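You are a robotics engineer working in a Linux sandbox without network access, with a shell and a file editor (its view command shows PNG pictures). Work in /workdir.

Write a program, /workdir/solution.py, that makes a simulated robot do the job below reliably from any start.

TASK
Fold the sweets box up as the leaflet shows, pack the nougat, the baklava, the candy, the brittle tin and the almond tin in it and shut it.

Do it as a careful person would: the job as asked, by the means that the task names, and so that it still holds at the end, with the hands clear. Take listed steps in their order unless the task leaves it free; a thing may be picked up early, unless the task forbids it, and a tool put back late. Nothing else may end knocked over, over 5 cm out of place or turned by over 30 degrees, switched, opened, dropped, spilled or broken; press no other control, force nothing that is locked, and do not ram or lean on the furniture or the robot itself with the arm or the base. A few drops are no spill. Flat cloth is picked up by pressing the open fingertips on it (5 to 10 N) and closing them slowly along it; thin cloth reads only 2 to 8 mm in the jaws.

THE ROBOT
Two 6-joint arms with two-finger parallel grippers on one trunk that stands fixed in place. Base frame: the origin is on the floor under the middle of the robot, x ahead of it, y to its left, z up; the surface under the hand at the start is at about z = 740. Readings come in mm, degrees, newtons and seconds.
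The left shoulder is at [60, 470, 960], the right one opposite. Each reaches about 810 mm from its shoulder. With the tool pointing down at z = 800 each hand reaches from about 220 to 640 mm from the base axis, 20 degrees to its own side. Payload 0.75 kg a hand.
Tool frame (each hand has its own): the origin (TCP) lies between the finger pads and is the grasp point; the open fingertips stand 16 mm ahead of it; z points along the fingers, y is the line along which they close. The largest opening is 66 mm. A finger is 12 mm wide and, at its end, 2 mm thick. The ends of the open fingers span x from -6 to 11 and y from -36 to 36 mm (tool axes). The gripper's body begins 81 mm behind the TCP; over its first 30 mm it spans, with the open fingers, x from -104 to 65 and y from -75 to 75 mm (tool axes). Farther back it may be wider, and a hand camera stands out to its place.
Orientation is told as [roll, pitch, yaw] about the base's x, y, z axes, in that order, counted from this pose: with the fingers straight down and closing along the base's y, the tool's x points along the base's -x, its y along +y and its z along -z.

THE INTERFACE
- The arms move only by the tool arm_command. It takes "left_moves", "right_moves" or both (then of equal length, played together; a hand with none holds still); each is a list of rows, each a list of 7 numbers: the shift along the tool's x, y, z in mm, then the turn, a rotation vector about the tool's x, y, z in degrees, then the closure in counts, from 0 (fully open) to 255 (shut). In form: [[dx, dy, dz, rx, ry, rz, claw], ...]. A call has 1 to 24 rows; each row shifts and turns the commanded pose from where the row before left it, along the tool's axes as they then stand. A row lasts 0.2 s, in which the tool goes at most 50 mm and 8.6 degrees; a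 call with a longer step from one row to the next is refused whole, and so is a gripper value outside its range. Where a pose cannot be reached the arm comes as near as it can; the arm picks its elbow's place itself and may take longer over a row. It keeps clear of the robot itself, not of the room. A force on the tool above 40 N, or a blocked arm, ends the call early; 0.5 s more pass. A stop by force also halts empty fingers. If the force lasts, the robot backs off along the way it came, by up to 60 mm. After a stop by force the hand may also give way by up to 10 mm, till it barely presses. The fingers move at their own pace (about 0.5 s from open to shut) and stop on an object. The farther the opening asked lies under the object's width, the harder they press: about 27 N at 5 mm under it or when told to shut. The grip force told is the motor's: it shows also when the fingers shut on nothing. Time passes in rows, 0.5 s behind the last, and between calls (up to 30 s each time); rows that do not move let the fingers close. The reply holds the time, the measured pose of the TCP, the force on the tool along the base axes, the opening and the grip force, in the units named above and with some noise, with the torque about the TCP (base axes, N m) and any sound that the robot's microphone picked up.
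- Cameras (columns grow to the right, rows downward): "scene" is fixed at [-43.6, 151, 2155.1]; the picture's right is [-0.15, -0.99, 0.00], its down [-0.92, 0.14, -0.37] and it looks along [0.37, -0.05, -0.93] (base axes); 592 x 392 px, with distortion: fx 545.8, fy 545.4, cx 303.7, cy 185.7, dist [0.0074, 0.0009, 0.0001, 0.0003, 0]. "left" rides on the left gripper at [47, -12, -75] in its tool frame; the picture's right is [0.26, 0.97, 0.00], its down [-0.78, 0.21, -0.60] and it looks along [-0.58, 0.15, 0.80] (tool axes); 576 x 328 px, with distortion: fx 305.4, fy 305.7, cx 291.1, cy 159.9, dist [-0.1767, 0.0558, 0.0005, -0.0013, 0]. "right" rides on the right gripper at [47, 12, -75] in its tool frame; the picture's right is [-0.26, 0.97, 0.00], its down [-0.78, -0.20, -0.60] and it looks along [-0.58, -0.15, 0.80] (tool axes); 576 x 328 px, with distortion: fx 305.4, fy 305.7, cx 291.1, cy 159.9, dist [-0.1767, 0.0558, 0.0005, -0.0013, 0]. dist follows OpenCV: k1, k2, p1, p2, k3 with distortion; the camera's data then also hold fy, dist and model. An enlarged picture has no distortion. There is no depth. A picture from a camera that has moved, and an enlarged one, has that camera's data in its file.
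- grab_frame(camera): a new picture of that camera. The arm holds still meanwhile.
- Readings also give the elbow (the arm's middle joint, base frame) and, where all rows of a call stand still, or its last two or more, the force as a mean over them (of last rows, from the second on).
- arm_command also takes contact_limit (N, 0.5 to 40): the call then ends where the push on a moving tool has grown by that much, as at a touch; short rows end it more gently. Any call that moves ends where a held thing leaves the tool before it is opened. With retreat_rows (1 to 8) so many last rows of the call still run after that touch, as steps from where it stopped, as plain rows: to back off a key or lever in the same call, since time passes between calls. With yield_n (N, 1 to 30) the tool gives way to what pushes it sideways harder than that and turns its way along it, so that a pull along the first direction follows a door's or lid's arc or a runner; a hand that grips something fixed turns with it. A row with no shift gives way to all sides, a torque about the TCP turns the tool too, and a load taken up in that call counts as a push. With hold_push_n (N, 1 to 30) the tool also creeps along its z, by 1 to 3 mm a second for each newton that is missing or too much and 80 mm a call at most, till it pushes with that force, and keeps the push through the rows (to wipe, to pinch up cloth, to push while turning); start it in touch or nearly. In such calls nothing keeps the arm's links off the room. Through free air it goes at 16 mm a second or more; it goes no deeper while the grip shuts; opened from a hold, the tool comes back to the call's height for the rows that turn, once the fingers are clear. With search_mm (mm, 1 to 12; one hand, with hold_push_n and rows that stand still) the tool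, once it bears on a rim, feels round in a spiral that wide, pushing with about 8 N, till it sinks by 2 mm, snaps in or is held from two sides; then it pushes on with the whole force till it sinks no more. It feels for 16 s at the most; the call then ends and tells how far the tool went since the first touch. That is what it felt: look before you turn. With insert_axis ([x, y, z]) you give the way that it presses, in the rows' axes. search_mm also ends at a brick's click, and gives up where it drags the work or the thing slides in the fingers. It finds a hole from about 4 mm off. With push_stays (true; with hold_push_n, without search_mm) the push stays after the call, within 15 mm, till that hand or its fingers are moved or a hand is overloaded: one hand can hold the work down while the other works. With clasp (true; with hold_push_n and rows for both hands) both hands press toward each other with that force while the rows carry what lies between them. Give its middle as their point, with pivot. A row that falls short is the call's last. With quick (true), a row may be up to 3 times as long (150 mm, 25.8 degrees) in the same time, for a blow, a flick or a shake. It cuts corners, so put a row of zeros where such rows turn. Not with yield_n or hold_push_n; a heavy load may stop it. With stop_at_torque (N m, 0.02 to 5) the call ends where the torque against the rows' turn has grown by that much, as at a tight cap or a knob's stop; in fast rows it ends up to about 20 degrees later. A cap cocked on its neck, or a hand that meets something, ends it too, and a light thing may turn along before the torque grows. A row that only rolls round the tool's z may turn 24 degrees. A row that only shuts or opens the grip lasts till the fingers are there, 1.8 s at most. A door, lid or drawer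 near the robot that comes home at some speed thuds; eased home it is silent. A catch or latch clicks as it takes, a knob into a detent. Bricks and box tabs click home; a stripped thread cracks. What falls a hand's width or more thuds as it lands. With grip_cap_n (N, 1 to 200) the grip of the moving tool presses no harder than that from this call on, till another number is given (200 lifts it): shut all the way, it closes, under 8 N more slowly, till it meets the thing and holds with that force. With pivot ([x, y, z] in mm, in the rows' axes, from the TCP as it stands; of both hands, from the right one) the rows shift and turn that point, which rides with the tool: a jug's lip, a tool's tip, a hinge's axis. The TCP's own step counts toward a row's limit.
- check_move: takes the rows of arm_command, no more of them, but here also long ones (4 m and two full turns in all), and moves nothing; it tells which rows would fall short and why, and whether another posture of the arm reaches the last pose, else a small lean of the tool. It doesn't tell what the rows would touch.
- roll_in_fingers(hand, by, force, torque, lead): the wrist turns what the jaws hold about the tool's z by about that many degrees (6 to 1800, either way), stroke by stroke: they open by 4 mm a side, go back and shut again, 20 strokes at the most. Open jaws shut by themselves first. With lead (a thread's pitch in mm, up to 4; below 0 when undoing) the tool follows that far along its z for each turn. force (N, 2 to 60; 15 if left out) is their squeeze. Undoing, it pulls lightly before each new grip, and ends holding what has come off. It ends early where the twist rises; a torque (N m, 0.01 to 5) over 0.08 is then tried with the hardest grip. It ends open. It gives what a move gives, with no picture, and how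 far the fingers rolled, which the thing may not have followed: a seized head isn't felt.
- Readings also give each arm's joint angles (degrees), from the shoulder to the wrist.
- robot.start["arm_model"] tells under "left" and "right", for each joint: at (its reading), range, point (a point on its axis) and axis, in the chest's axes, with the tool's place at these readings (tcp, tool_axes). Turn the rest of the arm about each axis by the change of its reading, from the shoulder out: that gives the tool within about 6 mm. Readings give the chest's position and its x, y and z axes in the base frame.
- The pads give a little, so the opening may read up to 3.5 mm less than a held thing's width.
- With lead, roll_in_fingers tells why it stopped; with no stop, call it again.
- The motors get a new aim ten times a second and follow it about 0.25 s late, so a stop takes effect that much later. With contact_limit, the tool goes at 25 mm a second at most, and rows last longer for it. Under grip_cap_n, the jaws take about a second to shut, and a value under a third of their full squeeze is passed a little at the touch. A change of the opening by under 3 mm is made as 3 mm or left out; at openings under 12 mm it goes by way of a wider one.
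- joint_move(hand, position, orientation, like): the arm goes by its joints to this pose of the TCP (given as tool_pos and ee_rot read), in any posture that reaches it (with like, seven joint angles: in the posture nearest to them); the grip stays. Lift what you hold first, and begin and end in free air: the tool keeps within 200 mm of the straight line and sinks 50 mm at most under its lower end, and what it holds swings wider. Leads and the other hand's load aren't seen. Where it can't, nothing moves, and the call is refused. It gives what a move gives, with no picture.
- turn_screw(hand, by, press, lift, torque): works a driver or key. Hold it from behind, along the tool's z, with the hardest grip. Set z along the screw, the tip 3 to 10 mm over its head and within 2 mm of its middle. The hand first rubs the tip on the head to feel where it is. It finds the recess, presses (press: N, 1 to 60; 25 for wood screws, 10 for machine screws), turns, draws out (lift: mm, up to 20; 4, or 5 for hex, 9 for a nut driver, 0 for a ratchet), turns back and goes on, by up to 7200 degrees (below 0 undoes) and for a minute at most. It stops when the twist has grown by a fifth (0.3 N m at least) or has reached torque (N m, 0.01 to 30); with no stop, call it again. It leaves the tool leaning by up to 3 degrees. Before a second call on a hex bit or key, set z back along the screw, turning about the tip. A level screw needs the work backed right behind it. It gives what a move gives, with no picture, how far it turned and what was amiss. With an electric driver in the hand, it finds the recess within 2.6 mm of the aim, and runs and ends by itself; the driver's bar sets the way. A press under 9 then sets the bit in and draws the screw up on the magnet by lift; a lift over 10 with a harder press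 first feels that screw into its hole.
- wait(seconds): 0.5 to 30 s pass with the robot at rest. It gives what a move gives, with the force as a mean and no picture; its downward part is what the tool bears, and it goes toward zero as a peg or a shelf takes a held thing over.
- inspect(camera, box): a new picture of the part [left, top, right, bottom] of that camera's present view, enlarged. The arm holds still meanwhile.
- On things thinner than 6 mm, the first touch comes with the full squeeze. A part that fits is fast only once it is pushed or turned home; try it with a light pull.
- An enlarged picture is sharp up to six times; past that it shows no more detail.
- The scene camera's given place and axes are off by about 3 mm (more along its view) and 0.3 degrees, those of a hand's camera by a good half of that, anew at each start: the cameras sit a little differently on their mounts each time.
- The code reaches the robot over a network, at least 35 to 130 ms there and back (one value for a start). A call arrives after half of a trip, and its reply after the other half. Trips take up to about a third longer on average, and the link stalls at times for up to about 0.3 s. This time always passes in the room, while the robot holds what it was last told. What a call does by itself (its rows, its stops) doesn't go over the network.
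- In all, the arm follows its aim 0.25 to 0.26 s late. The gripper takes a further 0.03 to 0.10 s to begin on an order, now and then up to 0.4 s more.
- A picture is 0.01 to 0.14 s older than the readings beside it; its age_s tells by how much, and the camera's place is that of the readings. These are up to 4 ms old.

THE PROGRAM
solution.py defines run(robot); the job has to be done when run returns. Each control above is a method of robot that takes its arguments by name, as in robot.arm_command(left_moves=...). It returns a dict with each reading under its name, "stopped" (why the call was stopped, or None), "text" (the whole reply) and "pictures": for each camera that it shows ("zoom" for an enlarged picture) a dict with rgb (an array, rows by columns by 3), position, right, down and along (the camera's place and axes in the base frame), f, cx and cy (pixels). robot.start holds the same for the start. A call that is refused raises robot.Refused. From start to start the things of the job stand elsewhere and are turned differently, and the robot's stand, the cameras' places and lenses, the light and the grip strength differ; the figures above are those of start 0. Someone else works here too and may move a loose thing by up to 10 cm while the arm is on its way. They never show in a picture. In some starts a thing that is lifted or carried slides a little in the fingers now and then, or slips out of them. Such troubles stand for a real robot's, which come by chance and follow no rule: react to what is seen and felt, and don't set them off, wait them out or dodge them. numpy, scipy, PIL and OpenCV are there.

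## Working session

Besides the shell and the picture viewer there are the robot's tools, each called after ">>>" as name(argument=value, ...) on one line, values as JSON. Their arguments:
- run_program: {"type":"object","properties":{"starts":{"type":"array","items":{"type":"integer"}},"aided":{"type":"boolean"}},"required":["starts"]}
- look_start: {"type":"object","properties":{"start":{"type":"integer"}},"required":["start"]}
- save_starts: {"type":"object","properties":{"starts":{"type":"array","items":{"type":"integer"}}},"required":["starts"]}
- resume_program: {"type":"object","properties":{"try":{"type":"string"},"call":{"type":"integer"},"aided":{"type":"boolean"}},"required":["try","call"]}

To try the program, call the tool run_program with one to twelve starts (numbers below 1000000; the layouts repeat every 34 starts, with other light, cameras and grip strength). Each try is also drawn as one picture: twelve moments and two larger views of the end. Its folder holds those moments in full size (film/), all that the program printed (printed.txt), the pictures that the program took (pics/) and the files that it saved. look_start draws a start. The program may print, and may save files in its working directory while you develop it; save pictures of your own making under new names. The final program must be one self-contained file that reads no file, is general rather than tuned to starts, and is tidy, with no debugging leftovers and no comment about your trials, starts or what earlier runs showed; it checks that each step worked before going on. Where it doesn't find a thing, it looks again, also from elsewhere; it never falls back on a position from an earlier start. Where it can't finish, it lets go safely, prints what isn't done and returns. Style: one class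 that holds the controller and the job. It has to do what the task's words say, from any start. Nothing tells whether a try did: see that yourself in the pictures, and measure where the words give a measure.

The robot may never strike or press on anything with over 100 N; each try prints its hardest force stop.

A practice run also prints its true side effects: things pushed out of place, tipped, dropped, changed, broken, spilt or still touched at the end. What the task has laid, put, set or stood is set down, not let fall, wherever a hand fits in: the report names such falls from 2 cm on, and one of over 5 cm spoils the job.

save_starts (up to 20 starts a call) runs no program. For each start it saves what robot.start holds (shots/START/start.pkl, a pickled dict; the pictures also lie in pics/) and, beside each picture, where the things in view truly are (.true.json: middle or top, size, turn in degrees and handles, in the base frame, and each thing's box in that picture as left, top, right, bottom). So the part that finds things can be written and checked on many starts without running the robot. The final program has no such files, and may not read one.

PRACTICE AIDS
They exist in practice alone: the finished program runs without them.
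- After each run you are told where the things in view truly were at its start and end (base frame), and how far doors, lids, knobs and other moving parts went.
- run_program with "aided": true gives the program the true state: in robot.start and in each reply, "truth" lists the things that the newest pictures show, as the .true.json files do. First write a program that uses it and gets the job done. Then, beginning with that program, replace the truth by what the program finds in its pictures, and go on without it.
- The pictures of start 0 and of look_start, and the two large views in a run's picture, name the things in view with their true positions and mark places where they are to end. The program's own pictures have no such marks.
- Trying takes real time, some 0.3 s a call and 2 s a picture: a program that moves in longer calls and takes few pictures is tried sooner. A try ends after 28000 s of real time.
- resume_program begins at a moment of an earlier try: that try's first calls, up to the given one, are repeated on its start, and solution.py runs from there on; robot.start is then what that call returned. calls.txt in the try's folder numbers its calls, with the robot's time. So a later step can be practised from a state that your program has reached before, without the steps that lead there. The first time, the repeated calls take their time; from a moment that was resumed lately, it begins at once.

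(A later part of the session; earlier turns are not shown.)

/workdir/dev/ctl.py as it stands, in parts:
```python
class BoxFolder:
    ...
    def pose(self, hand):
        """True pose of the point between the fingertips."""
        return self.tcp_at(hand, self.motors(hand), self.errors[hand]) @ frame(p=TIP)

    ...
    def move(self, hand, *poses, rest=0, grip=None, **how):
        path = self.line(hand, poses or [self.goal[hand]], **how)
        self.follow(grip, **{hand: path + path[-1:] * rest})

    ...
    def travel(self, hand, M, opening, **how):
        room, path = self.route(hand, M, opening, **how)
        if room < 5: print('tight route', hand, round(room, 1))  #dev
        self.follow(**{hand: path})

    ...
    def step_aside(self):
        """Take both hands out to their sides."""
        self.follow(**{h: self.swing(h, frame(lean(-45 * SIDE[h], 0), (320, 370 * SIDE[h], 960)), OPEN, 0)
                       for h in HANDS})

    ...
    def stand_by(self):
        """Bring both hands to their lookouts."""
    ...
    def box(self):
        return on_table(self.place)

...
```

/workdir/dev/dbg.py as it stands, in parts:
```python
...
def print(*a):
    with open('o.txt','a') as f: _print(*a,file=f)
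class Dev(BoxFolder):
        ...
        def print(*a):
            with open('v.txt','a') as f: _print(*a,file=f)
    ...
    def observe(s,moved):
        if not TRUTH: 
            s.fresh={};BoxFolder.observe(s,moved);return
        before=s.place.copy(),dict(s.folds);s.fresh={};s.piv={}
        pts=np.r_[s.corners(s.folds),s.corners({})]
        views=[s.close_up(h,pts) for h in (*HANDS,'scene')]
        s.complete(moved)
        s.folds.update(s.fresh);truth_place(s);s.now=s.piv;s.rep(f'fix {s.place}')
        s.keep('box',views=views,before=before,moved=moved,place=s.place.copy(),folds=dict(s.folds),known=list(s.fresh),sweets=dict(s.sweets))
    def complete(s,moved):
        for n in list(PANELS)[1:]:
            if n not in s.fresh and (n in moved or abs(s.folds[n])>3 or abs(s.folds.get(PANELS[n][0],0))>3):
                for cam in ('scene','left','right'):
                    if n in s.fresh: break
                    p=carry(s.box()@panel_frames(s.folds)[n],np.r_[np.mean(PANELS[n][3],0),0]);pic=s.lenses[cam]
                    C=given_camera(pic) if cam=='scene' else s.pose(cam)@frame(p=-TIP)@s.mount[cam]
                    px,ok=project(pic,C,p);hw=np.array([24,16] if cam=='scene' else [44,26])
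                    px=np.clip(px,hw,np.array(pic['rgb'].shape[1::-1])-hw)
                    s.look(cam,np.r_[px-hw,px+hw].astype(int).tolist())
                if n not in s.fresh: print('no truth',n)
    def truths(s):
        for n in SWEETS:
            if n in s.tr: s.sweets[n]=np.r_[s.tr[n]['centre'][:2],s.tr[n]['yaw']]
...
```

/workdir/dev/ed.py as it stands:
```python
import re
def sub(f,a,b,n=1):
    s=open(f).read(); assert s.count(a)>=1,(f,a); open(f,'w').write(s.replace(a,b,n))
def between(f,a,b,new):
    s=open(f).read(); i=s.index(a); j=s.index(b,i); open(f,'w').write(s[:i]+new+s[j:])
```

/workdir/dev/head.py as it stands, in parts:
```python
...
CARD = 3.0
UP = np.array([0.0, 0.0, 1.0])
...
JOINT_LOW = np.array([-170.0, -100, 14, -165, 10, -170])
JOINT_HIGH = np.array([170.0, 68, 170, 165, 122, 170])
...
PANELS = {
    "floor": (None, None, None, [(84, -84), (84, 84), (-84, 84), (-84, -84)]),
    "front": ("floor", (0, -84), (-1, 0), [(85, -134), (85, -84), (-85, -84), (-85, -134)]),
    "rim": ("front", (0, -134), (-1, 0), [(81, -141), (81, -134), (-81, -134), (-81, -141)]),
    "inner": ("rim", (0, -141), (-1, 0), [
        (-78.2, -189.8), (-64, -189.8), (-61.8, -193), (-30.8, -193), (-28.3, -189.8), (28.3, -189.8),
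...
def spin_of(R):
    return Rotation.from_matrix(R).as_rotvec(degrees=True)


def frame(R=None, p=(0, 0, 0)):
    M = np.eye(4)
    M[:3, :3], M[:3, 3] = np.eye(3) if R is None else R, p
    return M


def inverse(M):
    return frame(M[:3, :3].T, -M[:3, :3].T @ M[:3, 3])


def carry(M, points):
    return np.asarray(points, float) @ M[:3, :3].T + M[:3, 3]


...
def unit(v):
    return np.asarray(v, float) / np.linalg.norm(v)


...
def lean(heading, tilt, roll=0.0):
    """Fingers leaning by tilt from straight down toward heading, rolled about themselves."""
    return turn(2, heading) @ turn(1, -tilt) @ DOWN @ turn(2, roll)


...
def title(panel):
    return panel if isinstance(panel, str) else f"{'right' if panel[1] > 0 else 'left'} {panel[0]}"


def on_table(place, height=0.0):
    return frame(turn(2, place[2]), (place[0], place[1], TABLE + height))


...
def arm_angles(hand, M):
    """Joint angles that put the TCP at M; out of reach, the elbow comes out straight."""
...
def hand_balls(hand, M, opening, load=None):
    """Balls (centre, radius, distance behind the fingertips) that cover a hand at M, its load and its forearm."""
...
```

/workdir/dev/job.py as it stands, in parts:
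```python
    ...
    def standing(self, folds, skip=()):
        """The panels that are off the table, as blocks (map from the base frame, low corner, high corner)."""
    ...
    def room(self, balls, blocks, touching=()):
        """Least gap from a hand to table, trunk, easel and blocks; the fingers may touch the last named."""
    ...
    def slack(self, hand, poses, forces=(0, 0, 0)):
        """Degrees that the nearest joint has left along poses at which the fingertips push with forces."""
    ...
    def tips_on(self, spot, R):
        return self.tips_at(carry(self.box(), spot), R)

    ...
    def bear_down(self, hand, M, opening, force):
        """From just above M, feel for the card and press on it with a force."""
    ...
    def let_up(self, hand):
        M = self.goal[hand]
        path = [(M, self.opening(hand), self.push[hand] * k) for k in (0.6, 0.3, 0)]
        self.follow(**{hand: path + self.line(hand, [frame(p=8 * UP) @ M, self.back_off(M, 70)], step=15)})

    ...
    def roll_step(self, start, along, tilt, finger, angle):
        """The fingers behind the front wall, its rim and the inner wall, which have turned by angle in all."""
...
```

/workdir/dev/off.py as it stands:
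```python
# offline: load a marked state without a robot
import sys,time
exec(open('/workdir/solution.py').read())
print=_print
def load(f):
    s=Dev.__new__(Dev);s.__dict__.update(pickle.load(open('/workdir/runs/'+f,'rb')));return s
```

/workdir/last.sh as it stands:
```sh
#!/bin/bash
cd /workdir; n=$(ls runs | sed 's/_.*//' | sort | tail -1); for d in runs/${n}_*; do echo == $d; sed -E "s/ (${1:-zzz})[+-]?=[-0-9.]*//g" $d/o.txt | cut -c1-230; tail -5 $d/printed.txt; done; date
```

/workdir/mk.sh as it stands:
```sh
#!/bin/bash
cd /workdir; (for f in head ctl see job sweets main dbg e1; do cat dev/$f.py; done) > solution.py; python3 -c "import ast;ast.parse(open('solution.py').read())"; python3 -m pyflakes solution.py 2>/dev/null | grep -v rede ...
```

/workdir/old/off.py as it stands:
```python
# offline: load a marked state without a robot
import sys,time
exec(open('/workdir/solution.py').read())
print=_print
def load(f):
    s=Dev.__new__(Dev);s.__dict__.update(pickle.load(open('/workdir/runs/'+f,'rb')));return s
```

```bash
cd /workdir && ./last.sh 'bear|fear' | grep -v "^sweets\|^MARK\|^blank\|^calib\|dragged\|dwelt" | sed -E 's/ (back|lid|flap|wing.|front|rim|inner)=-?0\.[0-9]//g' | cut -c1-170
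```

```text
== runs/050_start0
table 265.0 660.0
46 fix [442.9 -72.1  15.3]  | 443 -72 742 15.0  
62 fix [422.2 -71.7  11.2]  | 422 -72 742 11.0  
77 fix [412.  -72.    7.8]  | 412 -72 742 8.0  
93 fix [402.6 -74.4   5. ]  | 403 -74 742 5.0  
108 fix [396.8 -74.1   3.4]  | 397 -74 742 3.0  
123 fix [393.8 -74.4   2.2]  | 394 -74 742 2.0  
139 fix [391.  -75.2   1.7]  | 391 -75 742 2.0  
pinch right side ('right', 0, 10, -1) 7.5
147 shut x 1.9 z 2.9 p 21 g 15.4 tip [108.9  -1.1   2.7] e [ 0.7 -1.1  0.3] F [ 4.6  3.5 14. ] w 46.2 | 389 -76 741 1.0  side+=0.9
148 roll 38.1 tip [89.3 -5.8  4.1] e [-14.5  -5.8 -14.2] F [-1.1  0.7  7.7] w 0.0 | 395 -79 741 1.0  side+=11.9
no truth ('side', 1)
no truth ('front ear', 1)
no truth ('back ear', 1)
167 fix [382.8 -79.1   1.4]  | 383 -79 742 1.0  
plan right side 17.2 [17.2  1. ] right [-0.3  0.6 -0.7] [18. -5.] [ 2.1 -1.9  5.6] [ 0.5 -0.3 -0.8] 66.0
184 got 43 off 19.7 gain 0.76 tip [87.3 -3.4 19.3] e [-15.7  11.6  -5.3] F [ 4.6  2.4 -1.8] w 36.0 | 383 -79 741 1.0  side+=10.3
no truth ('side', 1)
no truth ('front ear', 1)
no truth ('back ear', 1)
205 fix [382.8 -78.1   1.4]  | 383 -78 741 1.0  
plan right side 18 [18.  0.] right [-0.2  0.5 -0.8] [18. -5.] [ 2.1 -1.9  5.6] [ 0.5 -0.3 -0.8] 66.0
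221 got 36 off 9.3 gain 0.92 tip [111.  -16.1  25.7] e [ 5.8 -1.1  6.3] F [12.3  3.4 -0.5] w 37.1 | 383 -78 741 1.0  side+=27.3
no truth ('side', 1)
no truth ('front ear', 1)
no truth ('back ear', 1)
242 fix [381.8 -78.    1.3]  | 382 -78 741 1.0  
plan right side 18 [18.  0.] right [-0.2  0.5 -0.8] [18. -5.] [ 2.1 -1.9  5.6] [ 0.5 -0.3 -0.8] 66.0
269 got 139 off 2.7 gain 1.89 tip [ 45.6 -17.4  27. ] e [ 0.4 -2.4  0.1] F [12.3  3.2  8.2] w 24.1 | 382 -78 741 1.0  side+=143.5
no truth ('side', 1)
no truth ('front ear', 1)
no truth ('back ear', 1)
290 fix [382.2 -79.    1.1]  | 382 -79 741 1.0  
pinch left side ('right', 0, 0, 1) 16.5
299 shut x -0.8 z 3.0 p 21 g 15.3 tip [-108.4   -1.6    1.7] e [-0.2 -1.6 -0. ] F [-3.7 -4.5 25. ] w 50.4 | 381 -78 741 1.0  side+=86.9
300 roll 39.1 tip [-103.4   -1.5   19.4] e [-0.6 -1.5  0.5] F [-3.2 -3.  22.9] w 45.8 | 381 -78 741 1.0  side-=42.5 side+=86.8
no truth ('side', 1)
no truth ('front ear', 1)
no truth ('back ear', 1)
319 fix [381.9 -78.1   1.3]  | 382 -78 741 1.0  side-=20.8
plan left side 9.4 [9.4 1. ] right [ 0.2  0.6 -0.7] [13.  -7.2] [ 0.9 40.7  4.2] [ 0.  -0.3 -1. ] 40
Trouble: a pose is out of reach
no truth ('side', 1)
no truth ('front ear', 1)
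no truth ('back ear', 1)
no truth ('side', -1)
356 fix [366.7 -59.1   0.9]  | 367 -59 741 1.0  
plan left side -1.1 [-1.1 -1. ] right [ 0.1  0.6 -0.7] [ 2.4 -3.7] [-0.6 -4.1  4.2] [-0.1 -0.2 -1. ] 66.0
tight route right 1.4
Trouble: a pose is out of reach
tight route right 5.0
no truth ('side', 1)
no truth ('front ear', 1)
no truth ('back ear', 1)
no truth ('side', -1)
393 fix [358.1 -44.1   0.6]  | 358 -44 741 1.0  
Trouble: there is no room for both hands at the left side
no truth ('side', 1)
no truth ('front ear', 1)
no truth ('back ear', 1)
410 fix [358.  -44.1   0.7]  | 358 -44 741 1.0  side-=20.7
Trouble: there is no room for both hands at the left side
no truth ('side', 1)
no truth ('front ear', 1)
no truth ('back ear', 1)
427 fix [358.  -44.1   0.7]  | 358 -44 741 1.0  side-=20.7
Stopped, because the left side does not stay up. Not done: the side walls, the front wall, the back wall and the lid, packing, shutting.
== runs/050_start14
table 220.0 640.0
transfer brittle tin 21.0 [ 0.  0. -1.] [ 0.  0. -1.]
40 grip 3.6 tip [-105.6  373.7    7.6] e [-1.2 -0.7  0.6] F [-2.2 -1.2 -0.4] w 49.0 | 405 50 741 173.0  
48 set tip [-97.7 414.6   7.3] e [1.5 0.2 0.3] F [0.4 0.8 0.2] w 49.0 | 405 50 741 173.0  
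57 fix [404.8  49.9 173. ]  | 405 50 741 173.0  
74 fix [392.8  72.1 177.8]  | 393 72 742 178.0  
pinch right side ('left', 0, 0, 1) 16.4
83 shut x 0.1 z 3.1 p 24 g 15.5 tip [111.1  -0.    1.6] e [ 2.9 -0.  -0.2] F [ 3.3 -3.1 25.6] w 54.0 | 392 73 741 178.0  
84 roll 38.9 tip [107.1  -0.3  19.1] e [ 2.  -0.3 -1. ] F [ 2.  -0.8 23.3] w 46.0 | 393 72 741 178.0  side+=41.2
94 fix [394.3  72.1 177.6]  | 394 72 741 178.0  side+=19.9
plan right side 18 [18.   1.5] right [ 0.2  0.3 -0.9] [18.  -8.6] [  0.1 -41.5   5.6] [-0.2 -0.5 -0.8] 40
124 got 140 off 1.1 gain 1.90 tip [46.1 13.9 27.5] e [ 0.9 -1.1  0.6] F [7.1 0.4 7.7] w 22.0 | 394 72 741 178.0  side+=142.2
136 fix [393.9  72.2 177.7]  | 394 72 741 178.0  side+=86.0
pinch left side ('left', 0, -10, 1) 5.8
146 shut x -0.0 z 2.6 p 24 g 14.8 tip [-107.7   -0.2    2.4] e [ 0.5 -0.2  0.4] F [-7.9  5.8 18.1] w 47.5 | 396 73 741 178.0  side+=85.9
147 roll 38.4 tip [-89.8  -2.8   4. ] e [ 12.6  -2.8 -14.4] F [-2.   1.5 11.5] w 0.0 | 402 74 741 179.0  side-=4.3 side+=85.8
no truth ('side', -1)
no truth ('front ear', -1)
no truth ('back ear', -1)
166 fix [394.6  74.3 179.5]  | 395 74 741 179.0  side+=85.6
plan left side 18 [18.  0.] left [-0.2 -0.5 -0.8] [18.  -5.5] [-2.7 42.8  4.2] [ 0.2  0.1 -1. ] 66.0
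184 got 63 off 17.3 gain 0.44 tip [-83.2  -3.3  25.4] e [15.9 11.7 -2.8] F [-5.2  3.3 -2.4] w 31.5 | 394 74 741 180.0  side-=6.8 side+=85.6
no truth ('side', -1)
no truth ('front ear', -1)
no truth ('back ear', -1)
205 fix [393.8  73.9 179.6]  | 394 74 741 180.0  side+=85.6
plan left side 17.2 [17.2  1. ] left [-0.3 -0.6 -0.7] [18.  -5.5] [-2.7 42.8  4.2] [ 0.2  0.1 -1. ] 66.0
219 got 61 off 15.9 gain 0.44 tip [-84.3  -4.2  27.9] e [14.4 10.8 -2.3] F [-6.5  3.  -1.8] w 31.5 | 394 74 741 180.0  side-=7.2 side+=85.6
no truth ('side', -1)
no truth ('front ear', -1)
no truth ('back ear', -1)
240 fix [393.7  73.1 179.5]  | 394 73 741 180.0  side+=85.6
plan left side 18 [18.  0.] left [-0.2 -0.5 -0.8] [18.  -5.5] [-2.7 42.8  4.2] [ 0.2  0.1 -1. ] 66.0
255 got 57 off 14.5 gain 0.56 tip [-87.7  -5.2  24.8] e [12.6  9.8 -2.1] F [-6.4  3.6 -2.2] w 31.9 | 394 74 741 180.0  side-=5.3 side+=85.6
no truth ('side', -1)
no truth ('front ear', -1)
no truth ('back ear', -1)
276 fix [393.7  72.6 179.8]  | 394 72 741 180.0  side+=85.6
plan left side 18 [18.  0.] left [-0.2 -0.5 -0.8] [18.  -5.5] [-2.8 42.8  4.2] [ 0.2  0.1 -1. ] 66.0
290 got 55 off 15.6 gain 0.52 tip [-87.9  -4.2  24. ] e [13.7 10.8 -1.3] F [-5.4  3.2 -2.6] w 33.1 | 395 74 741 180.0  side-=5.4 side+=85.5
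no truth ('side', -1)
no truth ('front ear', -1)
no truth ('back ear', -1)
311 fix [394.2  73.2 179.6]  | 394 73 741 180.0  side+=85.5
Stopped, because the left side does not stay up. Not done: the side walls, the front wall, the back wall and the lid, packing, shutting.
== runs/050_start18
table 204.86073629421332 615.0
transfer nougat 19.2 [-0.1 -0.1 -1. ] [-0.2  0.  -1. ]
43 grip 2.4 tip [ 200.6 -194.7    9.2] e [-2.3 -0.3  1.4] F [-0.5 -0.   0.5] w 39.8 | 324 38 741 141.0  
51 set tip [ 189.1 -311.8    8.1] e [1.8 2.1 0.3] F [0.5 2.1 4. ] w 39.5 | 324 38 741 141.0  
60 fix [323.5  37.6 141.3]  | 324 38 741 141.0  
transfer candy 20.8 [ 0.  0. -1.] [ 0.  0. -1.]
72 grip 0.0 tip [  89.  -304.9    8.7] e [-2.5 -1.   1.7] F [ 1.2  0.8 -1.8] w 37.4 | 324 38 741 141.0  
78 set tip [  76.1 -337.9    8.3] e [-1.   0.7  1.3] F [-0.9  0.5  1.9] w 35.6 | 324 38 741 141.0  
87 fix [323.5  37.6 141.3]  | 324 38 741 141.0  
104 fix [380.8  73.1 167.6]  | 381 73 742 168.0  
118 fix [385.3  76.7 174.1]  | 385 77 742 174.0  
132 fix [385.7  76.5 177.3]  | 386 76 741 177.0  
pinch right side ('left', 0, 0, 1) 16.5
Trouble: stopped in row 3 (left hand): the force on the tool passed its limit at 40 N (the readings are from after the stop); the commanded pose is now the measured one
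152 fix [383.8  76.8 177.4]  | 384 77 742 177.0  
pinch right side ('left', 0, 0, 1) 16.5
159 shut x 2.5 z 3.1 p 26 g 15.0 tip [110.6  -0.1   1.4] e [ 2.4 -0.1 -0.4] F [ 2.8 -1.  26.8] w 48.1 | 381 77 742 177.0  
160 roll 38.6 tip [104.6   0.1  18.7] e [-0.6  0.1  0.4] F [ 3.8 -0.8 25.7] w 46.3 | 381 77 741 177.0  side+=41.6
170 fix [380.9  78.2 177.2]  | 381 78 741 177.0  side+=20.1
plan right side 10.1 [10.1  1. ] left [ 0.2 -0.7 -0.7] [13.7 -7.1] [-25.8  -3.7   5.6] [ 0.   0.6 -0.8] 66.0
Trouble: a pose is out of reach
no truth ('side', 1)
199 fix [365.   54.1 177.4]  | 365 54 741 177.0  
plan right side -0.8 [-0.8 -1. ] left [ 0.1 -0.6 -0.7] [ 2.8 -3.7] [ 0.7 -4.   4.2] [-0.1  0.2 -1. ] 66.0
Trouble: a pose is out of reach
no truth ('side', 1)
225 fix [355.7  39.2 177.8]  | 356 39 741 178.0  
Trouble: there is no room for both hands at the right side
233 fix [355.9  39.3 177.8]  | 356 39 741 178.0  side+=20.1
Trouble: there is no room for both hands at the right side
241 fix [355.9  39.3 177.8]  | 356 39 741 178.0  side+=20.1
Stopped, because the right side does not stay up. Not done: the side walls, the front wall, the back wall and the lid, packing, shutting.
== runs/050_start21
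table 225.0 645.0
transfer nougat 20.3 [ 0.  0. -1.] [ 0.  0. -1.]
41 grip 2.2 tip [-35.4 446.8   8.2] e [ 2.2 -0.5  1.2] F [-1.8  0.7  0.3] w 39.9 | 454 -133 741 -3.0  
49 set tip [-59.8 584.1   8.1] e [-0.9  0.6  1.1] F [-0.1  0.3  3.9] w 39.5 | 454 -133 741 -3.0  
58 fix [ 453.9 -132.9   -2.7]  | 454 -133 741 -3.0  
transfer brittle tin 20.8 [ 0.  0. -1.] [ 0.  0. -1.]
70 grip 6.4 tip [ 133.1 -215.4    7. ] e [-0.4 -0.3 -0. ] F [ 2.7 -0.3  3. ] w 49.0 | 454 -133 741 -3.0  
77 set tip [  13.9 -391.5    7.4] e [-0.9  0.3  0.4] F [ 0.9 -0.1 -0.8] w 49.0 | 454 -133 741 -3.0  
86 fix [ 453.9 -132.9   -2.7]  | 454 -133 741 -3.0  
103 fix [402.3 -86.8  -0.3]  | 402 -87 742 0.0  
119 fix [389.2 -76.    0.6]  | 389 -76 742 1.0  
pinch right side ('right', 0, 10, -1) 7.8
129 shut x 3.4 z 4.2 p 25 g 16.3 tip [109.9  -3.2   4.1] e [ 1.7 -3.2  0.4] F [ 6.9  4.5 16.1] w 45.1 | 385 -78 741 0.0  side+=0.9
130 roll 38.2 tip [91.5 -5.7  5.7] e [-13.4  -5.7 -13.6] F [1.3 3.5 9.4] w 0.0 | 390 -81 742 0.0  side+=1.3
no truth ('side', 1)
no truth ('front ear', 1)
no truth ('back ear', 1)
149 fix [377.  -81.4   2.5]  | 377 -81 741 2.0  
plan right side 18 [18.  0.] right [-0.2  0.5 -0.8] [18. -5.] [ 2.1 -2.   5.6] [ 0.5 -0.3 -0.8] 66.0
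166 got 43 off 15.2 gain 0.76 tip [91.9 -4.6 19.4] e [-12.1  10.4  -2.3] F [ 4.8  2.8 -2.1] w 36.0 | 377 -81 741 2.0  side+=2.5
no truth ('side', 1)
no truth ('front ear', 1)
no truth ('back ear', 1)
187 fix [377.1 -81.1   2.5]  | 377 -81 741 2.0  
plan right side 18 [18.  0.] right [-0.2  0.5 -0.8] [18. -5.] [ 2.1 -2.   5.6] [ 0.5 -0.3 -0.8] 66.0
201 got 40 off 19.9 gain 0.76 tip [89.5 -2.9 15. ] e [-15.6  12.1  -4.4] F [ 5.6  2.  -2.6] w 36.0 | 377 -81 741 2.0  side+=2.5
no truth ('side', 1)
no truth ('front ear', 1)
no truth ('back ear', 1)
222 fix [378.1 -81.1   2.5]  | 378 -81 741 2.0  
plan right side 18 [18.  0.] right [-0.2  0.5 -0.8] [18. -5.] [ 2.1 -2.   5.6] [ 0.5 -0.3 -0.8] 66.0
237 got 36 off 17.0 gain 0.84 tip [91.2 -7.9 12.9] e [-14.6   7.1  -5.1] F [ 5.   2.5 -2.1] w 35.7 | 378 -82 741 3.0  side+=2.5
no truth ('side', 1)
no truth ('front ear', 1)
no truth ('back ear', 1)
258 fix [378.  -81.2   2.7]  | 378 -81 741 3.0  
plan right side 18 [18.  0.] right [-0.2  0.5 -0.8] [18. -5.] [ 2.1 -2.   5.6] [ 0.5 -0.3 -0.8] 66.0
274 got 34 off 18.5 gain 0.80 tip [92.3 -4.6 12. ] e [-14.5  10.4  -4.1] F [ 6.5  2.6 -2.5] w 36.0 | 379 -83 741 3.0  side+=2.3
no truth ('side', 1)
no truth ('front ear', 1)
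no truth ('back ear', 1)
295 fix [379.7 -83.    2.6]  | 380 -83 742 3.0  
Stopped, because the right side does not stay up. Not done: the side walls, the front wall, the back wall and the lid, packing, shutting.
== runs/050_start3
table 265.0 635.0
46 fix [411.7 -83.8   8.6]  | 412 -84 742 9.0  
61 fix [400.7 -74.5   4.3]  | 401 -75 742 4.0  
77 fix [395.6 -74.2   3.3]  | 396 -74 742 3.0  
91 fix [393.8 -74.7   3. ]  | 394 -75 742 3.0  
106 fix [392.4 -75.    1.4]  | 392 -75 742 1.0  
pinch right side ('right', -25, 10, -1) 6.8
115 shut x 0.8 z 2.1 p 21 g 15.2 tip [110.1 -25.8   1.7] e [ 1.9 -0.8  0.1] F [ 7.6  3.1 16.1] w 50.7 | 394 -75 742 1.0  side+=0.8
116 roll 40.3 tip [106.8 -25.3  19.6] e [ 2.4 -0.3  0.7] F [ 5.   4.5 15.5] w 45.6 | 394 -75 741 1.0  side+=40.6
no truth ('side', 1)
no truth ('front ear', 1)
no truth ('back ear', 1)
135 fix [393.  -75.    1.6]  | 393 -75 741 2.0  
plan right side 17.6 [17.6  0. ] right [-0.2  0.5 -0.8] [18.  -5.5] [ 2.7 42.7  4.2] [ 0.2 -0.1 -1. ] 66.0
160 got 139 off 3.1 gain 1.72 tip [ 47.7 -15.7  25.7] e [ 2.5 -0.7 -1.2] F [9.9 2.9 7.5] w 23.0 | 392 -75 741 2.0  side+=141.2
no truth ('side', 1)
no truth ('front ear', 1)
no truth ('back ear', 1)
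181 fix [391.8 -74.1   1.4]  | 392 -74 741 1.0  
pinch left side ('right', 0, 0, -1) 16.4
191 shut x -1.1 z 1.9 p 24 g 15.9 tip [-108.4   -1.2    0.7] e [-0.2 -1.2  0.1] F [-2.5 -4.6 23.6] w 51.0 | 391 -74 741 2.0  side+=85.1
192 roll 39.7 tip [-103.6   -1.1   18.4] e [-0.9 -1.1  0.4] F [-4.8 -6.5 26. ] w 46.5 | 391 -74 741 2.0  side-=42.4 side+=85.1
no truth ('side', 1)
no truth ('front ear', 1)
no truth ('back ear', 1)
211 fix [392.  -73.3   1.6]  | 392 -73 741 2.0  side-=19.6
plan left side 17.6 [18.   1.5] left [ 0.2 -0.3 -0.9] [17.6 -8.6] [ -0.2 -41.5   5.6] [-0.2  0.5 -0.8] 40
Trouble: a pose is out of reach
no truth ('side', 1)
no truth ('front ear', 1)
no truth ('back ear', 1)
244 fix [384.3 -88.2   0.4]  | 384 -88 741 0.0  side-=19.6
plan left side 11.7 [11.7  1.5] left [ 0.2 -0.3 -0.9] [17.4 -8.6] [ -0.2 -41.5   5.6] [-0.2  0.5 -0.8] 40
Trouble: a pose is out of reach
no truth ('side', 1)
no truth ('front ear', 1)
no truth ('back ear', 1)
277 fix [ 375.9 -102.1   -0.8]  | 376 -102 741 -1.0  side-=19.6
plan left side 4.1 [4.1 1.5] left [ 0.2 -0.3 -0.9] [ 4.9 -6.1] [ -0.5 -41.2   4.9] [-0.1  0.4 -0.9] 66.0
Trouble: a pose is out of reach
no truth ('side', 1)
no truth ('front ear', 1)
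no truth ('back ear', 1)
311 fix [ 365.8 -113.7   -2. ]  | 366 -114 741 -2.0  side-=19.6
Trouble: there is no room for both hands at the left side
no truth ('side', 1)
no truth ('front ear', 1)
no truth ('back ear', 1)
328 fix [ 365.8 -113.7   -2. ]  | 366 -114 741 -2.0  side-=19.6
Stopped, because the left side does not stay up. Not done: the side walls, the front wall, the back wall and the lid, packing, shutting.
== runs/050_start7
table 260.0 630.0
transfer candy 20.7 [ 0.  0. -1.] [ 0.  0. -1.]
39 grip 8.2 tip [197.  299.3   7.3] e [-0.4 -1.7  0.3] F [-1.1  1.2  1.6] w 35.6 | 457 -113 741 36.0  
45 set tip [264.5 376.7   7.5] e [-1.  -0.9  0.5] F [-0.4 -0.8  1.2] w 35.6 | 457 -113 741 36.0  
54 fix [ 456.9 -112.5   36.2]  | 457 -113 741 36.0  
69 fix [417.9 -83.1  13.9]  | 418 -83 742 14.0  
83 fix [410.7 -77.6   7.9]  | 411 -77 741 8.0  
97 fix [402.9 -74.6   5.3]  | 403 -75 742 5.0  
112 fix [398.7 -74.2   3.3]  | 399 -74 742 3.0  
128 fix [392.7 -75.1   2.6]  | 393 -75 742 3.0  
pinch right side ('right', 0, 10, -1) 7.6
Trouble: stopped in row 4 (right hand): the force on the tool passed its limit at 40 N (the readings are from after the stop); the commanded pose is now the measured one
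no truth ('side', 1)
149 fix [391.8 -75.9   2.2]  | 392 -76 741 2.0  
pinch right side ('right', 0, 10, -1) 8.1
159 shut x -0.4 z 2.7 p 26 g 15.8 tip [109.6  -1.8   2.3] e [ 1.4 -1.8  0.2] F [ 6.9  4.4 16.5] w 52.1 | 393 -76 741 2.0  side+=1.8
160 roll 39.7 tip [103.8  -2.2  19.5] e [-0.  -2.2 -0.5] F [ 2.6  1.7 17.5] w 45.8 | 391 -76 741 2.0  side+=40.5
no truth ('side', 1)
no truth ('front ear', 1)
no truth ('back ear', 1)
179 fix [391.9 -74.8   1.6]  | 392 -75 741 2.0  
plan right side 18 [18.  0.] right [-0.2  0.5 -0.8] [18. -5.] [ 2.1 -1.9  5.6] [ 0.5 -0.3 -0.8] 66.0
207 got 139 off 0.5 gain 1.68 tip [ 45.4 -15.2  28.3] e [ 0.2 -0.2  1.3] F [7.6 2.  6.5] w 23.0 | 391 -74 741 2.0  side+=141.3
no truth ('side', 1)
no truth ('front ear', 1)
no truth ('back ear', 1)
228 fix [391.  -74.2   1.7]  | 391 -74 741 2.0  
pinch left side ('right', 0, 0, -1) 16.5
236 shut x -0.0 z 2.9 p 26 g 14.8 tip [-108.8    0.4    1.5] e [-0.5  0.4 -0.1] F [-1.9  1.  21.8] w 49.6 | 390 -74 741 2.0  side+=85.1
237 roll 39.0 tip [-102.9    0.5   18.9] e [0.3 0.5 0.3] F [-3.4 -1.1 23.2] w 46.3 | 390 -74 741 2.0  side-=41.8 side+=85.1
no truth ('side', 1)
no truth ('front ear', 1)
no truth ('back ear', 1)
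256 fix [391.  -75.    1.9]  | 391 -75 742 2.0  side-=20.2
plan left side 17.7 [17.8  1.5] left [ 0.2 -0.3 -0.9] [17.7 -8.6] [ -0.1 -41.5   5.6] [-0.2  0.5 -0.8] 40
282 got 139 off 2.8 gain 1.42 tip [-47.9  14.3  26.1] e [-2.7 -0.7 -0.8] F [-7.6  3.1  8.2] w 22.5 | 391 -75 741 2.0  side-=139.9 side+=85.0
no truth ('side', 1)
no truth ('front ear', 1)
no truth ('back ear', 1)
303 fix [390.  -75.9   1.6]  | 390 -76 742 2.0  side-=84.3
pinch inner ('right', 0, 0, -1) 16.6
310 shut x -0.1 z 2.9 p 25 g 16.0 tip [  -0.3 -164.5    1.7] e [-0.3  0.2  0. ] F [-2.9 -2.9 26. ] w 47.3 | 390 -77 742 2.0  side+=85.0 side-=84.3
311 roll 39.2 tip [  -0.1 -159.1   18. ] e [-0.1  0.1  0.2] F [-0.9 -1.4 25.1] w 45.2 | 390 -77 742 2.0  inner=40.6 rim=1.4 side+=85.0 side-=84.3
no truth ('side', 1)
no truth ('front ear', 1)
no truth ('back ear', 1)
330 fix [390.  -77.    1.6]  | 390 -77 742 2.0  side-=84.3 inner=19.8
plan right front ear 5.0 [5.3 0. ] right [ 0.  0. -1.] [ 5.  -0.4] [ 3.6 29.3  5.6] [ 0.6 -0.1 -0.8] 66.0
352 got 148 off 2.5 gain 0.56 tip [ 60.6 -36.2  12.5] e [ 2.5 -0.6  1.5] F [-3.5 -3.3  0.8] w 9.5 | 390 -77 741 2.0  side+=82.0 side-=84.3 inner=19.8
no truth ('side', 1)
no truth ('back ear', 1)
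370 fix [389.9 -76.1   1.7]  | 390 -76 741 2.0  side-=84.3 inner=19.8
plan left front ear 1.7 [ 1.7 -4. ] right [ 0.   0.3 -1. ] [18.  -0.4] [-0.1 26.3  5.6] [ 0.  -0.6 -0.8] 66.0
389 got 148 off 1.2 gain 0.68 tip [-60.9 -33.9  11.2] e [-1.2  0.2 -1.1] F [ 3.1  1.5 -2.2] w 13.6 | 390 -76 741 2.0  side-=81.2 side+=81.1
no truth ('side', 1)
no truth ('back ear', 1)
407 fix [389.8 -76.1   1.6]  | 390 -76 741 2.0  side-=80.3 inner=19.8
Trouble: there is no room for both hands at the front
no truth ('side', 1)
no truth ('back ear', 1)
421 fix [389.8 -76.1   1.6]  | 390 -76 741 2.0  side-=80.3 inner=19.8
Trouble: there is no room for both hands at the front
no truth ('side', 1)
no truth ('back ear', 1)
435 fix [389.8 -76.1   1.6]  | 390 -76 741 2.0  side-=80.3 inner=19.8
Trouble: there is no room for both hands at the front
no truth ('side', 1)
no truth ('back ear', 1)
449 fix [389.8 -76.1   1.6]  | 390 -76 741 2.0  side-=80.3 inner=19.8
Stopped, because the front wall did not lock. Not done: the front wall, the back wall and the lid, packing, shutting.
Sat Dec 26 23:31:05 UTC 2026
```

```bash
cd /workdir && cat > dev/stops.py <<'EOF'
import pickle,sys,glob,numpy as np
np.set_printoptions(precision=1,suppress=True,linewidth=200)
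for d in sorted(glob.glob('/workdir/runs/%s_*'%sys.argv[1])):
    L=pickle.load(open(d+'/log.pkl','rb'))
    for i,(c,k,r,g,pl,f) in enumerate(L):
        if r.get('stopped') or 'out of reach' in r.get('text',''):
            h=[x[:-6] for x in k if x.endswith('_moves')]
            print(d[-8:],i+1,h,len(k[h[0]+'_moves']),k.get('grip_cap_n'),r['text'].split('\n')[0][:230])
            for x in h: print('    pos',r[x+'_tool_pos'],'rot',r[x+'_ee_rot'],'q',r[x+'_joint angles'],'F',r[x+'_contact_force'],'from',g[x][:3,3])
EOF
python3 dev/stops.py 050 | head -40; grep -h dragged runs/050_start0/o.txt | head -8 | cut -c1-120; grep -h dragged runs/050_start18/o.txt | head -8| cut -c1-120
```

```text
0_start0 331 ['right'] 5 None clock: 483.1
    pos [256.9, -127.9, 814.2] rot [25.2, 36.4, -70.6] q [54.4, 15.6, 0.0, 140.1, 146.7, 20.9, -10.8] F [-1.6, -2.3, 2.0] from [ 266.6 -137.6  864.3]
0_start0 367 ['right'] 5 None clock: 529.3
    pos [240.0, -102.6, 803.6] rot [15.2, 38.1, -76.9] q [57.0, 18.9, 0.0, 134.9, 129.9, 18.8, 12.7] F [-1.2, -2.9, 1.8] from [ 250.3 -117.4  862.9]
_start18 141 ['left'] 7 16 clock: 211.2
    pos [271.7, 89.2, 760.5] rot [-1.1, 0.5, 86.4] q [61.2, 34.8, 0.0, 100.3, -0.9, 43.9, 148.2] F [-0.7, 0.4, 3.8] from [274.1  82.5 741.7]
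_start18 182 ['left'] 4 None clock: 286.9
    pos [276.9, 126.5, 790.7] rot [-27.7, 37.4, 71.2] q [52.3, 22.4, 0.0, 138.4, 155.1, 27.3, -20.1] F [1.8, 2.2, 3.9] from [265.9 107.6 776.2]
_start18 208 ['left'] 5 None clock: 332.2
    pos [255.3, 107.1, 807.5] rot [-17.1, 39.6, 76.6] q [54.2, 18.9, 0.0, 135.3, 131.8, 21.1, 9.0] F [-1.4, 3.1, 5.2] from [248.9 116.  862.9]
0_start3 222 ['left'] 4 None clock: 326.1
    pos [265.9, -65.7, 774.5] rot [13.8, -16.0, -94.4] q [71.3, 45.6, 0.0, 78.1, -11.0, 36.9, -13.5] F [-0.5, 3.4, 1.2] from [274.6 -58.4 773.6]
0_start3 255 ['left'] 4 None clock: 365.0
    pos [259.8, -79.1, 779.2] rot [13.6, -16.1, -95.3] q [72.2, 46.8, 0.0, 74.5, -10.2, 39.1, -14.4] F [-1.1, 4.7, 0.5] from [267.2 -70.7 773.6]
0_start3 289 ['left'] 4 None clock: 404.3
    pos [250.6, -90.1, 783.0] rot [13.8, -15.9, -96.8] q [73.4, 47.9, 0.0, 71.5, -9.9, 41.1, -15.2] F [0.2, 1.8, 0.7] from [259.2 -82.1 773.6]
0_start7 135 ['right'] 7 16 clock: 199.5
    pos [504.0, -73.0, 759.3] rot [2.3, -9.7, 92.5] q [38.7, 63.0, 0.0, 43.9, 9.8, 69.6, -57.2] F [2.4, 0.9, 2.3] from [503.3 -70.7 742.2]
35 dragged tip [ -5.8 229.8   5.3] e [-4.4  3.6  0.7] F [-0.7 -1.4  6. ] w 0.0 | 441 -71 741 16.0  
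35 dragged tip [-115.6  -15.4    5.2] e [-1.2 -4.5  0.6] F [ 6.5 -1.1  3.4] w 0.0 | 441 -71 741 16.0  
36 dragged tip [ -5.5 229.7   4.9] e [-8.4  7.2  0.3] F [-7.2  9.  18.2] w 0.0 | 441 -71 741 16.0  
36 dragged tip [-115.4  -14.6    4.7] e [-2.1 -8.2  0.1] F [-4.8 -8.7 13.2] w 0.0 | 441 -71 741 16.0  
37 dragged tip [ -1.  227.8   4.7] e [-8.1  8.8  0.1] F [-7.1 13.  20. ] w 0.0 | 443 -72 741 15.0  
37 dragged tip [-115.   -14.5    4.6] e [ -2.6 -11.8   0.1] F [-4.9 -8.9 14.9] w 0.0 | 443 -72 741 15.0  
51 dragged tip [ -7.2 216.1   5.3] e [-3.   4.1  0.7] F [-2.7  1.9  6.7] w 0.0 | 423 -72 741 11.0  
51 dragged tip [-73.  -45.1   5.2] e [ 0.5 -3.8  0.6] F [6.5 0.3 4.5] w 0.0 | 423 -72 741 11.0  
93 dragged tip [  14.8 -113.8    4.8] e [ 2.5 -3.5  0.3] F [-3.5  1.6  3.7] w 0.0 | 381 73 741 168.0  
93 dragged tip [-199.1   58.1    6. ] e [-0.3  0.8  1.5] F [3.6 6.2 9.5] w 0.0 | 381 73 741 168.0  
94 dragged tip [  14.6 -113.8    4.6] e [ 4.9 -7.   0.1] F [10.5 -1.9 16.5] w 0.0 | 381 73 741 168.0  
94 dragged tip [-199.3   57.3    5.9] e [-0.9  0.8  1.4] F [1.3 4.3 8.3] w 0.0 | 381 73 741 168.0  
95 dragged tip [  13.2 -113.5    4.7] e [  5.8 -10.2   0.1] F [11.3 -2.6 16.6] w 0.0 | 381 73 741 168.0  
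95 dragged tip [-199.5   57.3    5.9] e [-1.6  0.9  1.4] F [-1.5 -2.3  5. ] w 0.0 | 381 73 741 168.0  
109 dragged tip [ 11.8 -59.3   4.8] e [ 1.3 -1.9  0.3] F [-4.9  0.3  4.8] w 0.0 | 384 77 741 173.0  
109 dragged tip [-40.2 197.9   6.1] e [ 5.5 -1.3  1.6] F [ 6.9  4.9 11.1] w 0.0 | 384 77 741 173.0  
```

```bash
cd /workdir && python3 - <<'EOF'
import pickle,numpy as np
np.set_printoptions(precision=1,suppress=True,linewidth=200)
for d,i in (('050_start3',222),('050_start0',331),('050_start18',182),('050_start18',141),('050_start7',135)):
    L=pickle.load(open('runs/'+d+'/log.pkl','rb'))
    c,k,r,g,pl,f=L[i-1]
    print(d,[l[:300] for l in r['text'].split('\n') if 'reach' in l or 'stopp' in l])
    for j in (i-3,i-2,i-1):
        c,k,r,g,pl,f=L[j]
        for h in ('left','right'):
            if h+'_moves' in k: print('  ',j+1,h,np.array(k[h+'_moves'])[:,:6].sum(0),r[h+'_tool_pos'],r[h+'_joint angles'],r[h+'_contact_force'],r[h+'_gripper_width'])
    o='left' if 'right_moves' in k else 'right'
    print('   other',r[o+'_tool_pos'],r[o+'_ee_rot'])
EOF
```

```text
050_start3 ["left hand out of reach, approached as far as the arm can: row 3 (row 3: the arm would meet the robot's body; short by 5.0 mm and 0.0 degrees)"]
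   220 right [-10.2 -16.5  12.7   2.8  -1.2   0.4] [389.9, -129.1, 756.2] [32.2, 42.3, 0.0, 95.3, 47.9, 49.5, 65.0] [2.2, 0.9, 19.9] 40.6
   221 left [ 14.8 -22.   90.4   0.1  -0.1   0. ] [265.7, -64.8, 790.8] [71.3, 43.7, 0.0, 78.2, -10.6, 38.7, -14.0] [-0.6, 4.3, 1.2] 36.0
   222 left [ 4.7 -4.6 23.9  0.   0.  -0.1] [265.9, -65.7, 774.5] [71.3, 45.6, 0.0, 78.1, -11.0, 36.9, -13.5] [-0.5, 3.4, 1.2] 36.0
   other [389.9, -129.0, 756.2] [-2.2, 34.4, -67.9]
050_start0 ["right hand out of reach, approached as far as the arm can: row 4 (row 4: the arm would meet the robot's body; short by 15.0 mm and 0.0 degrees)"]
   329 left [-15.6  14.3  19.9  -1.8  -3.1   0.2] [383.8, -33.3, 760.5] [53.8, 55.6, 0.0, 59.7, 13.2, 52.0, 139.1] [1.9, -1.8, 16.0] 39.9
   330 left [-5.7  1.9  6.5 -0.5 -0.9 -0.1] [383.8, -33.3, 760.4] [53.8, 55.7, 0.0, 59.7, 13.1, 52.1, 139.1] [3.0, -2.0, 19.8] 39.9
   331 right [-24.9 -27.4  90.3   0.2   0.9   0.2] [256.9, -127.9, 814.2] [54.4, 15.6, 0.0, 140.1, 146.7, 20.9, -10.8] [-1.6, -2.3, 2.0] 36.0
   other [383.8, -33.3, 760.4] [1.4, 16.7, 92.5]
050_start18 ["left hand out of reach, approached as far as the arm can: row 1 (row 1: the arm would meet the robot's body; short by 5.0 mm and 0.0 degrees)"]
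   180 right [-25.4 -19.   19.3   2.7  -3.4  -0.1] [408.6, 66.7, 756.2] [50.3, 58.1, 0.0, 61.6, 37.4, 37.7, 115.0] [4.6, 4.2, 19.1] 65.5
   181 left [-28.7  26.6  90.    0.5  -0.3   0.1] [276.5, 127.4, 792.8] [52.3, 21.9, 0.0, 138.7, 154.7, 27.1, -19.8] [2.1, 2.6, 4.3] 36.1
   182 left [-7.5  7.9 22.1  0.1 -0.1  0.1] [276.9, 126.5, 790.7] [52.3, 22.4, 0.0, 138.4, 155.1, 27.3, -20.1] [1.8, 2.2, 3.9] 36.1
   other [408.6, 66.7, 756.2] [-0.3, 35.4, -90.4]
050_start18 ['stopped in row 3 (left hand): the force on the tool passed its limit at 40 N (the readings are from after the stop); the commanded pose is now the measured one']
   139 left [-9.8  7.5  9.6 -1.3 -1.8  0. ] [271.3, 89.2, 760.1] [61.1, 34.6, 0.0, 100.8, -0.6, 43.1, 148.1] [1.9, -2.2, 16.9] 57.2
   140 left [-2.3  1.6  3.3 -0.3 -0.5 -0. ] [271.3, 89.3, 760.1] [61.1, 34.6, 0.0, 100.8, -0.6, 43.2, 148.1] [2.3, -2.7, 19.1] 57.2
   141 left [ 0.3 -5.6  3.6 -0.1 -0.1 -0. ] [271.7, 89.2, 760.5] [61.2, 34.8, 0.0, 100.3, -0.9, 43.9, 148.2] [-0.7, 0.4, 3.8] 45.8
   other [319.0, -370.8, 973.5] [0.8, -0.1, 44.7]
050_start7 ['stopped in row 4 (right hand): the force on the tool passed its limit at 40 N (the readings are from after the stop); the commanded pose is now the measured one']
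   133 right [ 5.1  5.6 18.4 -1.1  1.  -0.8] [504.4, -72.7, 758.9] [38.6, 63.6, 0.0, 42.8, 10.3, 70.4, -57.5] [-1.2, -1.1, 6.4] 57.0
   134 right [12.4  7.  19.2 -1.7  2.1  0.2] [504.5, -72.7, 758.7] [38.7, 63.6, 0.0, 42.8, 10.0, 70.4, -57.5] [-0.2, 1.0, 19.2] 57.0
   135 right [-3.7  4.4 -3.7  0.2 -0.2  0.2] [504.0, -73.0, 759.3] [38.7, 63.0, 0.0, 43.9, 9.8, 69.6, -57.2] [2.4, 0.9, 2.3] 47.9
   other [317.2, 368.6, 973.9] [-2.6, -0.5, -47.0]
```

```bash
cd /workdir && cat > /tmp/a.py <<'EOF'
exec(open('/workdir/dev/off.py').read())
s=load('050_start7/end.pkl');print(s.place,{title(k):round(v) for k,v in s.folds.items() if abs(v)>1})
preset=[s.folds[n] for n in ("front","rim","inner")]
for tilt,finger in product((0,10),(1,-1)):
  print(tilt,finger)
  for u in (20,60,105,150,190,230,270):
    st=s.roll_step(preset,25,tilt,finger,u);b=hand_balls('right',st.pose,st.opening)
    r={title(n):round(s.room(b,s.standing(s.folds,set(PANELS)-{n})),1) for n in PANELS if n not in('front','rim','inner')}
    print('  ',u,round(s.slack('right',[st.pose],st.force)),round(s.room(b,[])),round(st.opening),{k:v for k,v in r.items() if v<12})
EOF
python3 /tmp/a.py
cat > dev/e1.py <<'EOF'
STATE='050_start0/step1.pkl';TRUTH=True
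def exp(s):
    import re
    s.place=np.array([481.5,-72.1,25.5])
    rs=np.random.default_rng(1);out=[];h='left'
    for i in range(450):
        for _ in range(200):
            R=lean(rs.uniform(-180,180),rs.uniform(0,50),rs.uniform(-180,180));y=rs.uniform(-200,260);z=rs.choice([755,770,800,850,950,1020])
            P=[frame(R,(x,y,z)) for x in (400,330,260)]
            q=np.array([arm_angles(h,M) for M in P])
            if (q>JOINT_LOW+3).all() and (q<JOINT_HIGH-3).all() and abs(np.diff(q,axis=0)).max()<40: break
        A=P[0];B=frame(R,(130,y,z));D1=inverse(s.command[h])@A;D2=inverse(A)@B
        rows=[[*D[:3,3].tolist(),*spin_of(D[:3,:3]).tolist(),0] for D in (D1,D2)]
        try: t=s.robot.check_move(left_moves=rows)['text']
        except s.robot.Refused as e: t='refused '+str(e)
        out.append((A,B,t))
    pickle.dump(out,open('chk.pkl','wb'))
    for o in out[:5]: print(o[2][:400])
    h='right';sgn=1
    for op,tilt,head,force in ((66,0,90,7),(0,0,90,7),(66,20,90,7),(0,20,90,7),(0,20,90,14),(0,8,90,7),(30,0,90,4),(0,0,90,12)):
        s.observe([]);p0=s.place.copy()
        R=lean(head,tilt);A=s.tips_on((0,50,CARD),R);d=sgn*40*s.box()[:3,1];sgn=-sgn
        s.travel(h,frame(p=12*UP)@A,op);s.bear_down(h,A,op,-force*UP);a=s.pose(h)[:3,3]
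        s.move(h,frame(p=d)@s.goal[h],step=5,force=-force*UP+2*unit(d),rest=2);b=s.pose(h)[:3,3];F=s.reply[h+'_contact_force']
        s.let_up(h);s.stand_by();s.observe([]);s.step_aside()
        print('DRAG',op,tilt,force,'hand',b-a,'card',carry(s.box(),(0,50,0))-carry(on_table(p0),(0,50,0)),F)
EOF
python3 - <<'EOF'
exec(open('/workdir/dev/ed.py').read())
D='/workdir/dev/dbg.py'
sub(D,'        s.complete(moved)\n','')
between(D,'    def complete(','    def truths(','')
EOF
./mk.sh
```

```text
[389.8 -76.1   1.6] {'inner': 20, 'right side': 84, 'right front ear': 82, 'left side': 80, 'left front ear': 88, 'left back ear': -4}
0 1
   20 12 27 0 {}
   60 14 68 0 {}
   105 14 91 25 {}
   150 12 67 50 {'right front ear': np.float64(9.7)}
   190 11 46 55 {'right front ear': np.float64(10.0)}
   230 12 54 31 {'right front ear': np.float64(-5.9)}
   270 17 58 9 {'right front ear': np.float64(-7.0)}
0 -1
   20 12 27 0 {}
   60 11 68 0 {}
   105 6 91 25 {}
   150 5 67 50 {'right front ear': np.float64(9.7)}
   190 2 46 55 {'right front ear': np.float64(10.0)}
   230 4 54 31 {'right front ear': np.float64(-5.9)}
   270 15 58 9 {'right front ear': np.float64(-7.0)}
10 1
   20 8 25 0 {}
   60 10 66 0 {}
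   105 9 89 25 {}
   150 7 65 50 {'right front ear': np.float64(10.9)}
   190 6 43 55 {'right front ear': np.float64(10.5)}
   230 7 52 31 {'right front ear': np.float64(-5.8)}
   270 13 55 9 {'right front ear': np.float64(-7.0)}
10 -1
   20 7 25 0 {}
   60 9 66 0 {}
   105 9 89 25 {}
   150 7 65 50 {'right front ear': np.float64(10.9)}
   190 6 43 55 {'right front ear': np.float64(10.5)}
   230 6 52 31 {'right front ear': np.float64(-5.8)}
   270 12 55 9 {'right front ear': np.float64(-7.0)}
```

>>> resume_program(try="050_start0", call=30, aided=true)

```text
start 0: the program ran to its end; ended at 79 s after 457 calls; force stops 0; side effects: none; picture: runs/051_start0/film.png
truly, at the start (base frame, mm): sweets box middle [482.0, -75.0, 741.0], turned 25.0 degrees; nougat middle [338.0, 371.0, 750.0], turned -142.0 degrees; sweets box inside top [481.0, -74.0, 743.0], turned 25.0 degrees; baklava middle [515.0, 290.0, 750.0], turned 128.0 degrees; candy middle [539.0, 509.0, 750.0], turned 62.0 degrees; brittle tin middle [419.0, -350.0, 750.0], turned 176.0 degrees; almond tin middle [504.0, -422.0, 750.0], turned 51.0 degrees; sweets box lid middle [391.0, 118.0, 741.0], turned to 0.0 degrees (shut 90.0, open 0.0); sweets box left lid wing middle [300.0, 78.0, 741.0], turned to 0.0 degrees (shut 90.0, open 0.0); sweets box lid flap middle [348.0, 207.0, 741.0], turned to 0.0 degrees (shut 90.0, open 0.0); sweets box right lid wing middle [479.0, 163.0, 741.0], turned to 0.0 degrees (shut 90.0, open 0.0); sweets box back wall middle [435.0, 24.0, 741.0], turned to -0.0 degrees (shut 90.0, open 0.0); sweets box left back ear middle [337.0, -24.0, 741.0], turned to 0.0 degrees (shut 90.0, open 0.0); sweets box left side middle [383.0, -122.0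, 741.0], turned to 0.0 degrees (shut 90.0, open 0.0); sweets box right back ear middle [534.0, 70.0, 741.0], turned to 0.0 degrees (shut 90.0, open 0.0); sweets box left front ear middle [431.0, -221.0, 741.0], turned to -0.0 degrees (shut 90.0, open 0.0)
truly, at the end (base frame, mm): sweets box middle [482.0, -75.0, 741.0], turned 25.0 degrees; nougat middle [338.0, 371.0, 750.0], turned -142.0 degrees; sweets box inside top [481.0, -74.0, 743.0], turned 25.0 degrees; baklava middle [515.0, 290.0, 750.0], turned 128.0 degrees; candy middle [539.0, 509.0, 750.0], turned 62.0 degrees; brittle tin middle [419.0, -350.0, 750.0], turned 176.0 degrees; almond tin middle [504.0, -422.0, 750.0], turned 51.0 degrees; sweets box back wall middle [435.0, 24.0, 741.0], turned to -0.0 degrees (shut 90.0, open 0.0); sweets box left side middle [383.0, -122.0, 741.0], turned to 0.0 degrees (shut 90.0, open 0.0); sweets box right side middle [581.0, -29.0, 741.0], turned to 0.0 degrees (shut 90.0, open 0.0); sweets box left back ear middle [337.0, -24.0, 741.0], turned to 0.0 degrees (shut 90.0, open 0.0); sweets box right back ear middle [534.0, 70.0, 741.0], turned to 0.0 degrees (shut 90.0, open 0.0); sweets box front wall middle [529.0, -174.0, 741.0], turned to -0.0 degrees (shut 90.0, open 0.0); sweets box lid middle [391.0, 118.0, 741.0], turned to 0.0 degrees (shut 90.0, open 0.0); sweets box wall top middle [541.0, -200.0, 741.0], turned to -0.0 degrees (shut 90.0, open 0.0); sweets box left lid wing middle [300.0, 78.0, 741.0], turned to 0.0 degrees (shut 90.0, open 0.0)
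truly, parts that move: sweets box lid turns from 90 (shut) to 0 (open) degrees: 0 at the start, 0 to 0 on the way, 0 at the end; sweets box left lid wing turns from 90 (shut) to 0 (open) degrees: 0 at the start, 0 to 0 on the way, 0 at the end; sweets box lid flap turns from 90 (shut) to 0 (open) degrees: 0 at the start, 0 to 0 on the way, 0 at the end; sweets box right lid wing turns from 90 (shut) to 0 (open) degrees: 0 at the start, 0 to 0 on the way, 0 at the end; sweets box back wall turns from 90 (shut) to 0 (open) degrees: -0 at the start, -0 to -0 on the way, -0 at the end; sweets box left back ear turns from 90 (shut) to 0 (open) degrees: 0 at the start, 0 to 0 on the way, 0 at the end; sweets box left side turns from 90 (shut) to 0 (open) degrees: 0 at the start, 0 to 0 on the way, 0 at the end; sweets box right back ear turns from 90 (shut) to 0 (open) degrees: 0 at the start, 0 to 0 on the way, 0 at the end
```

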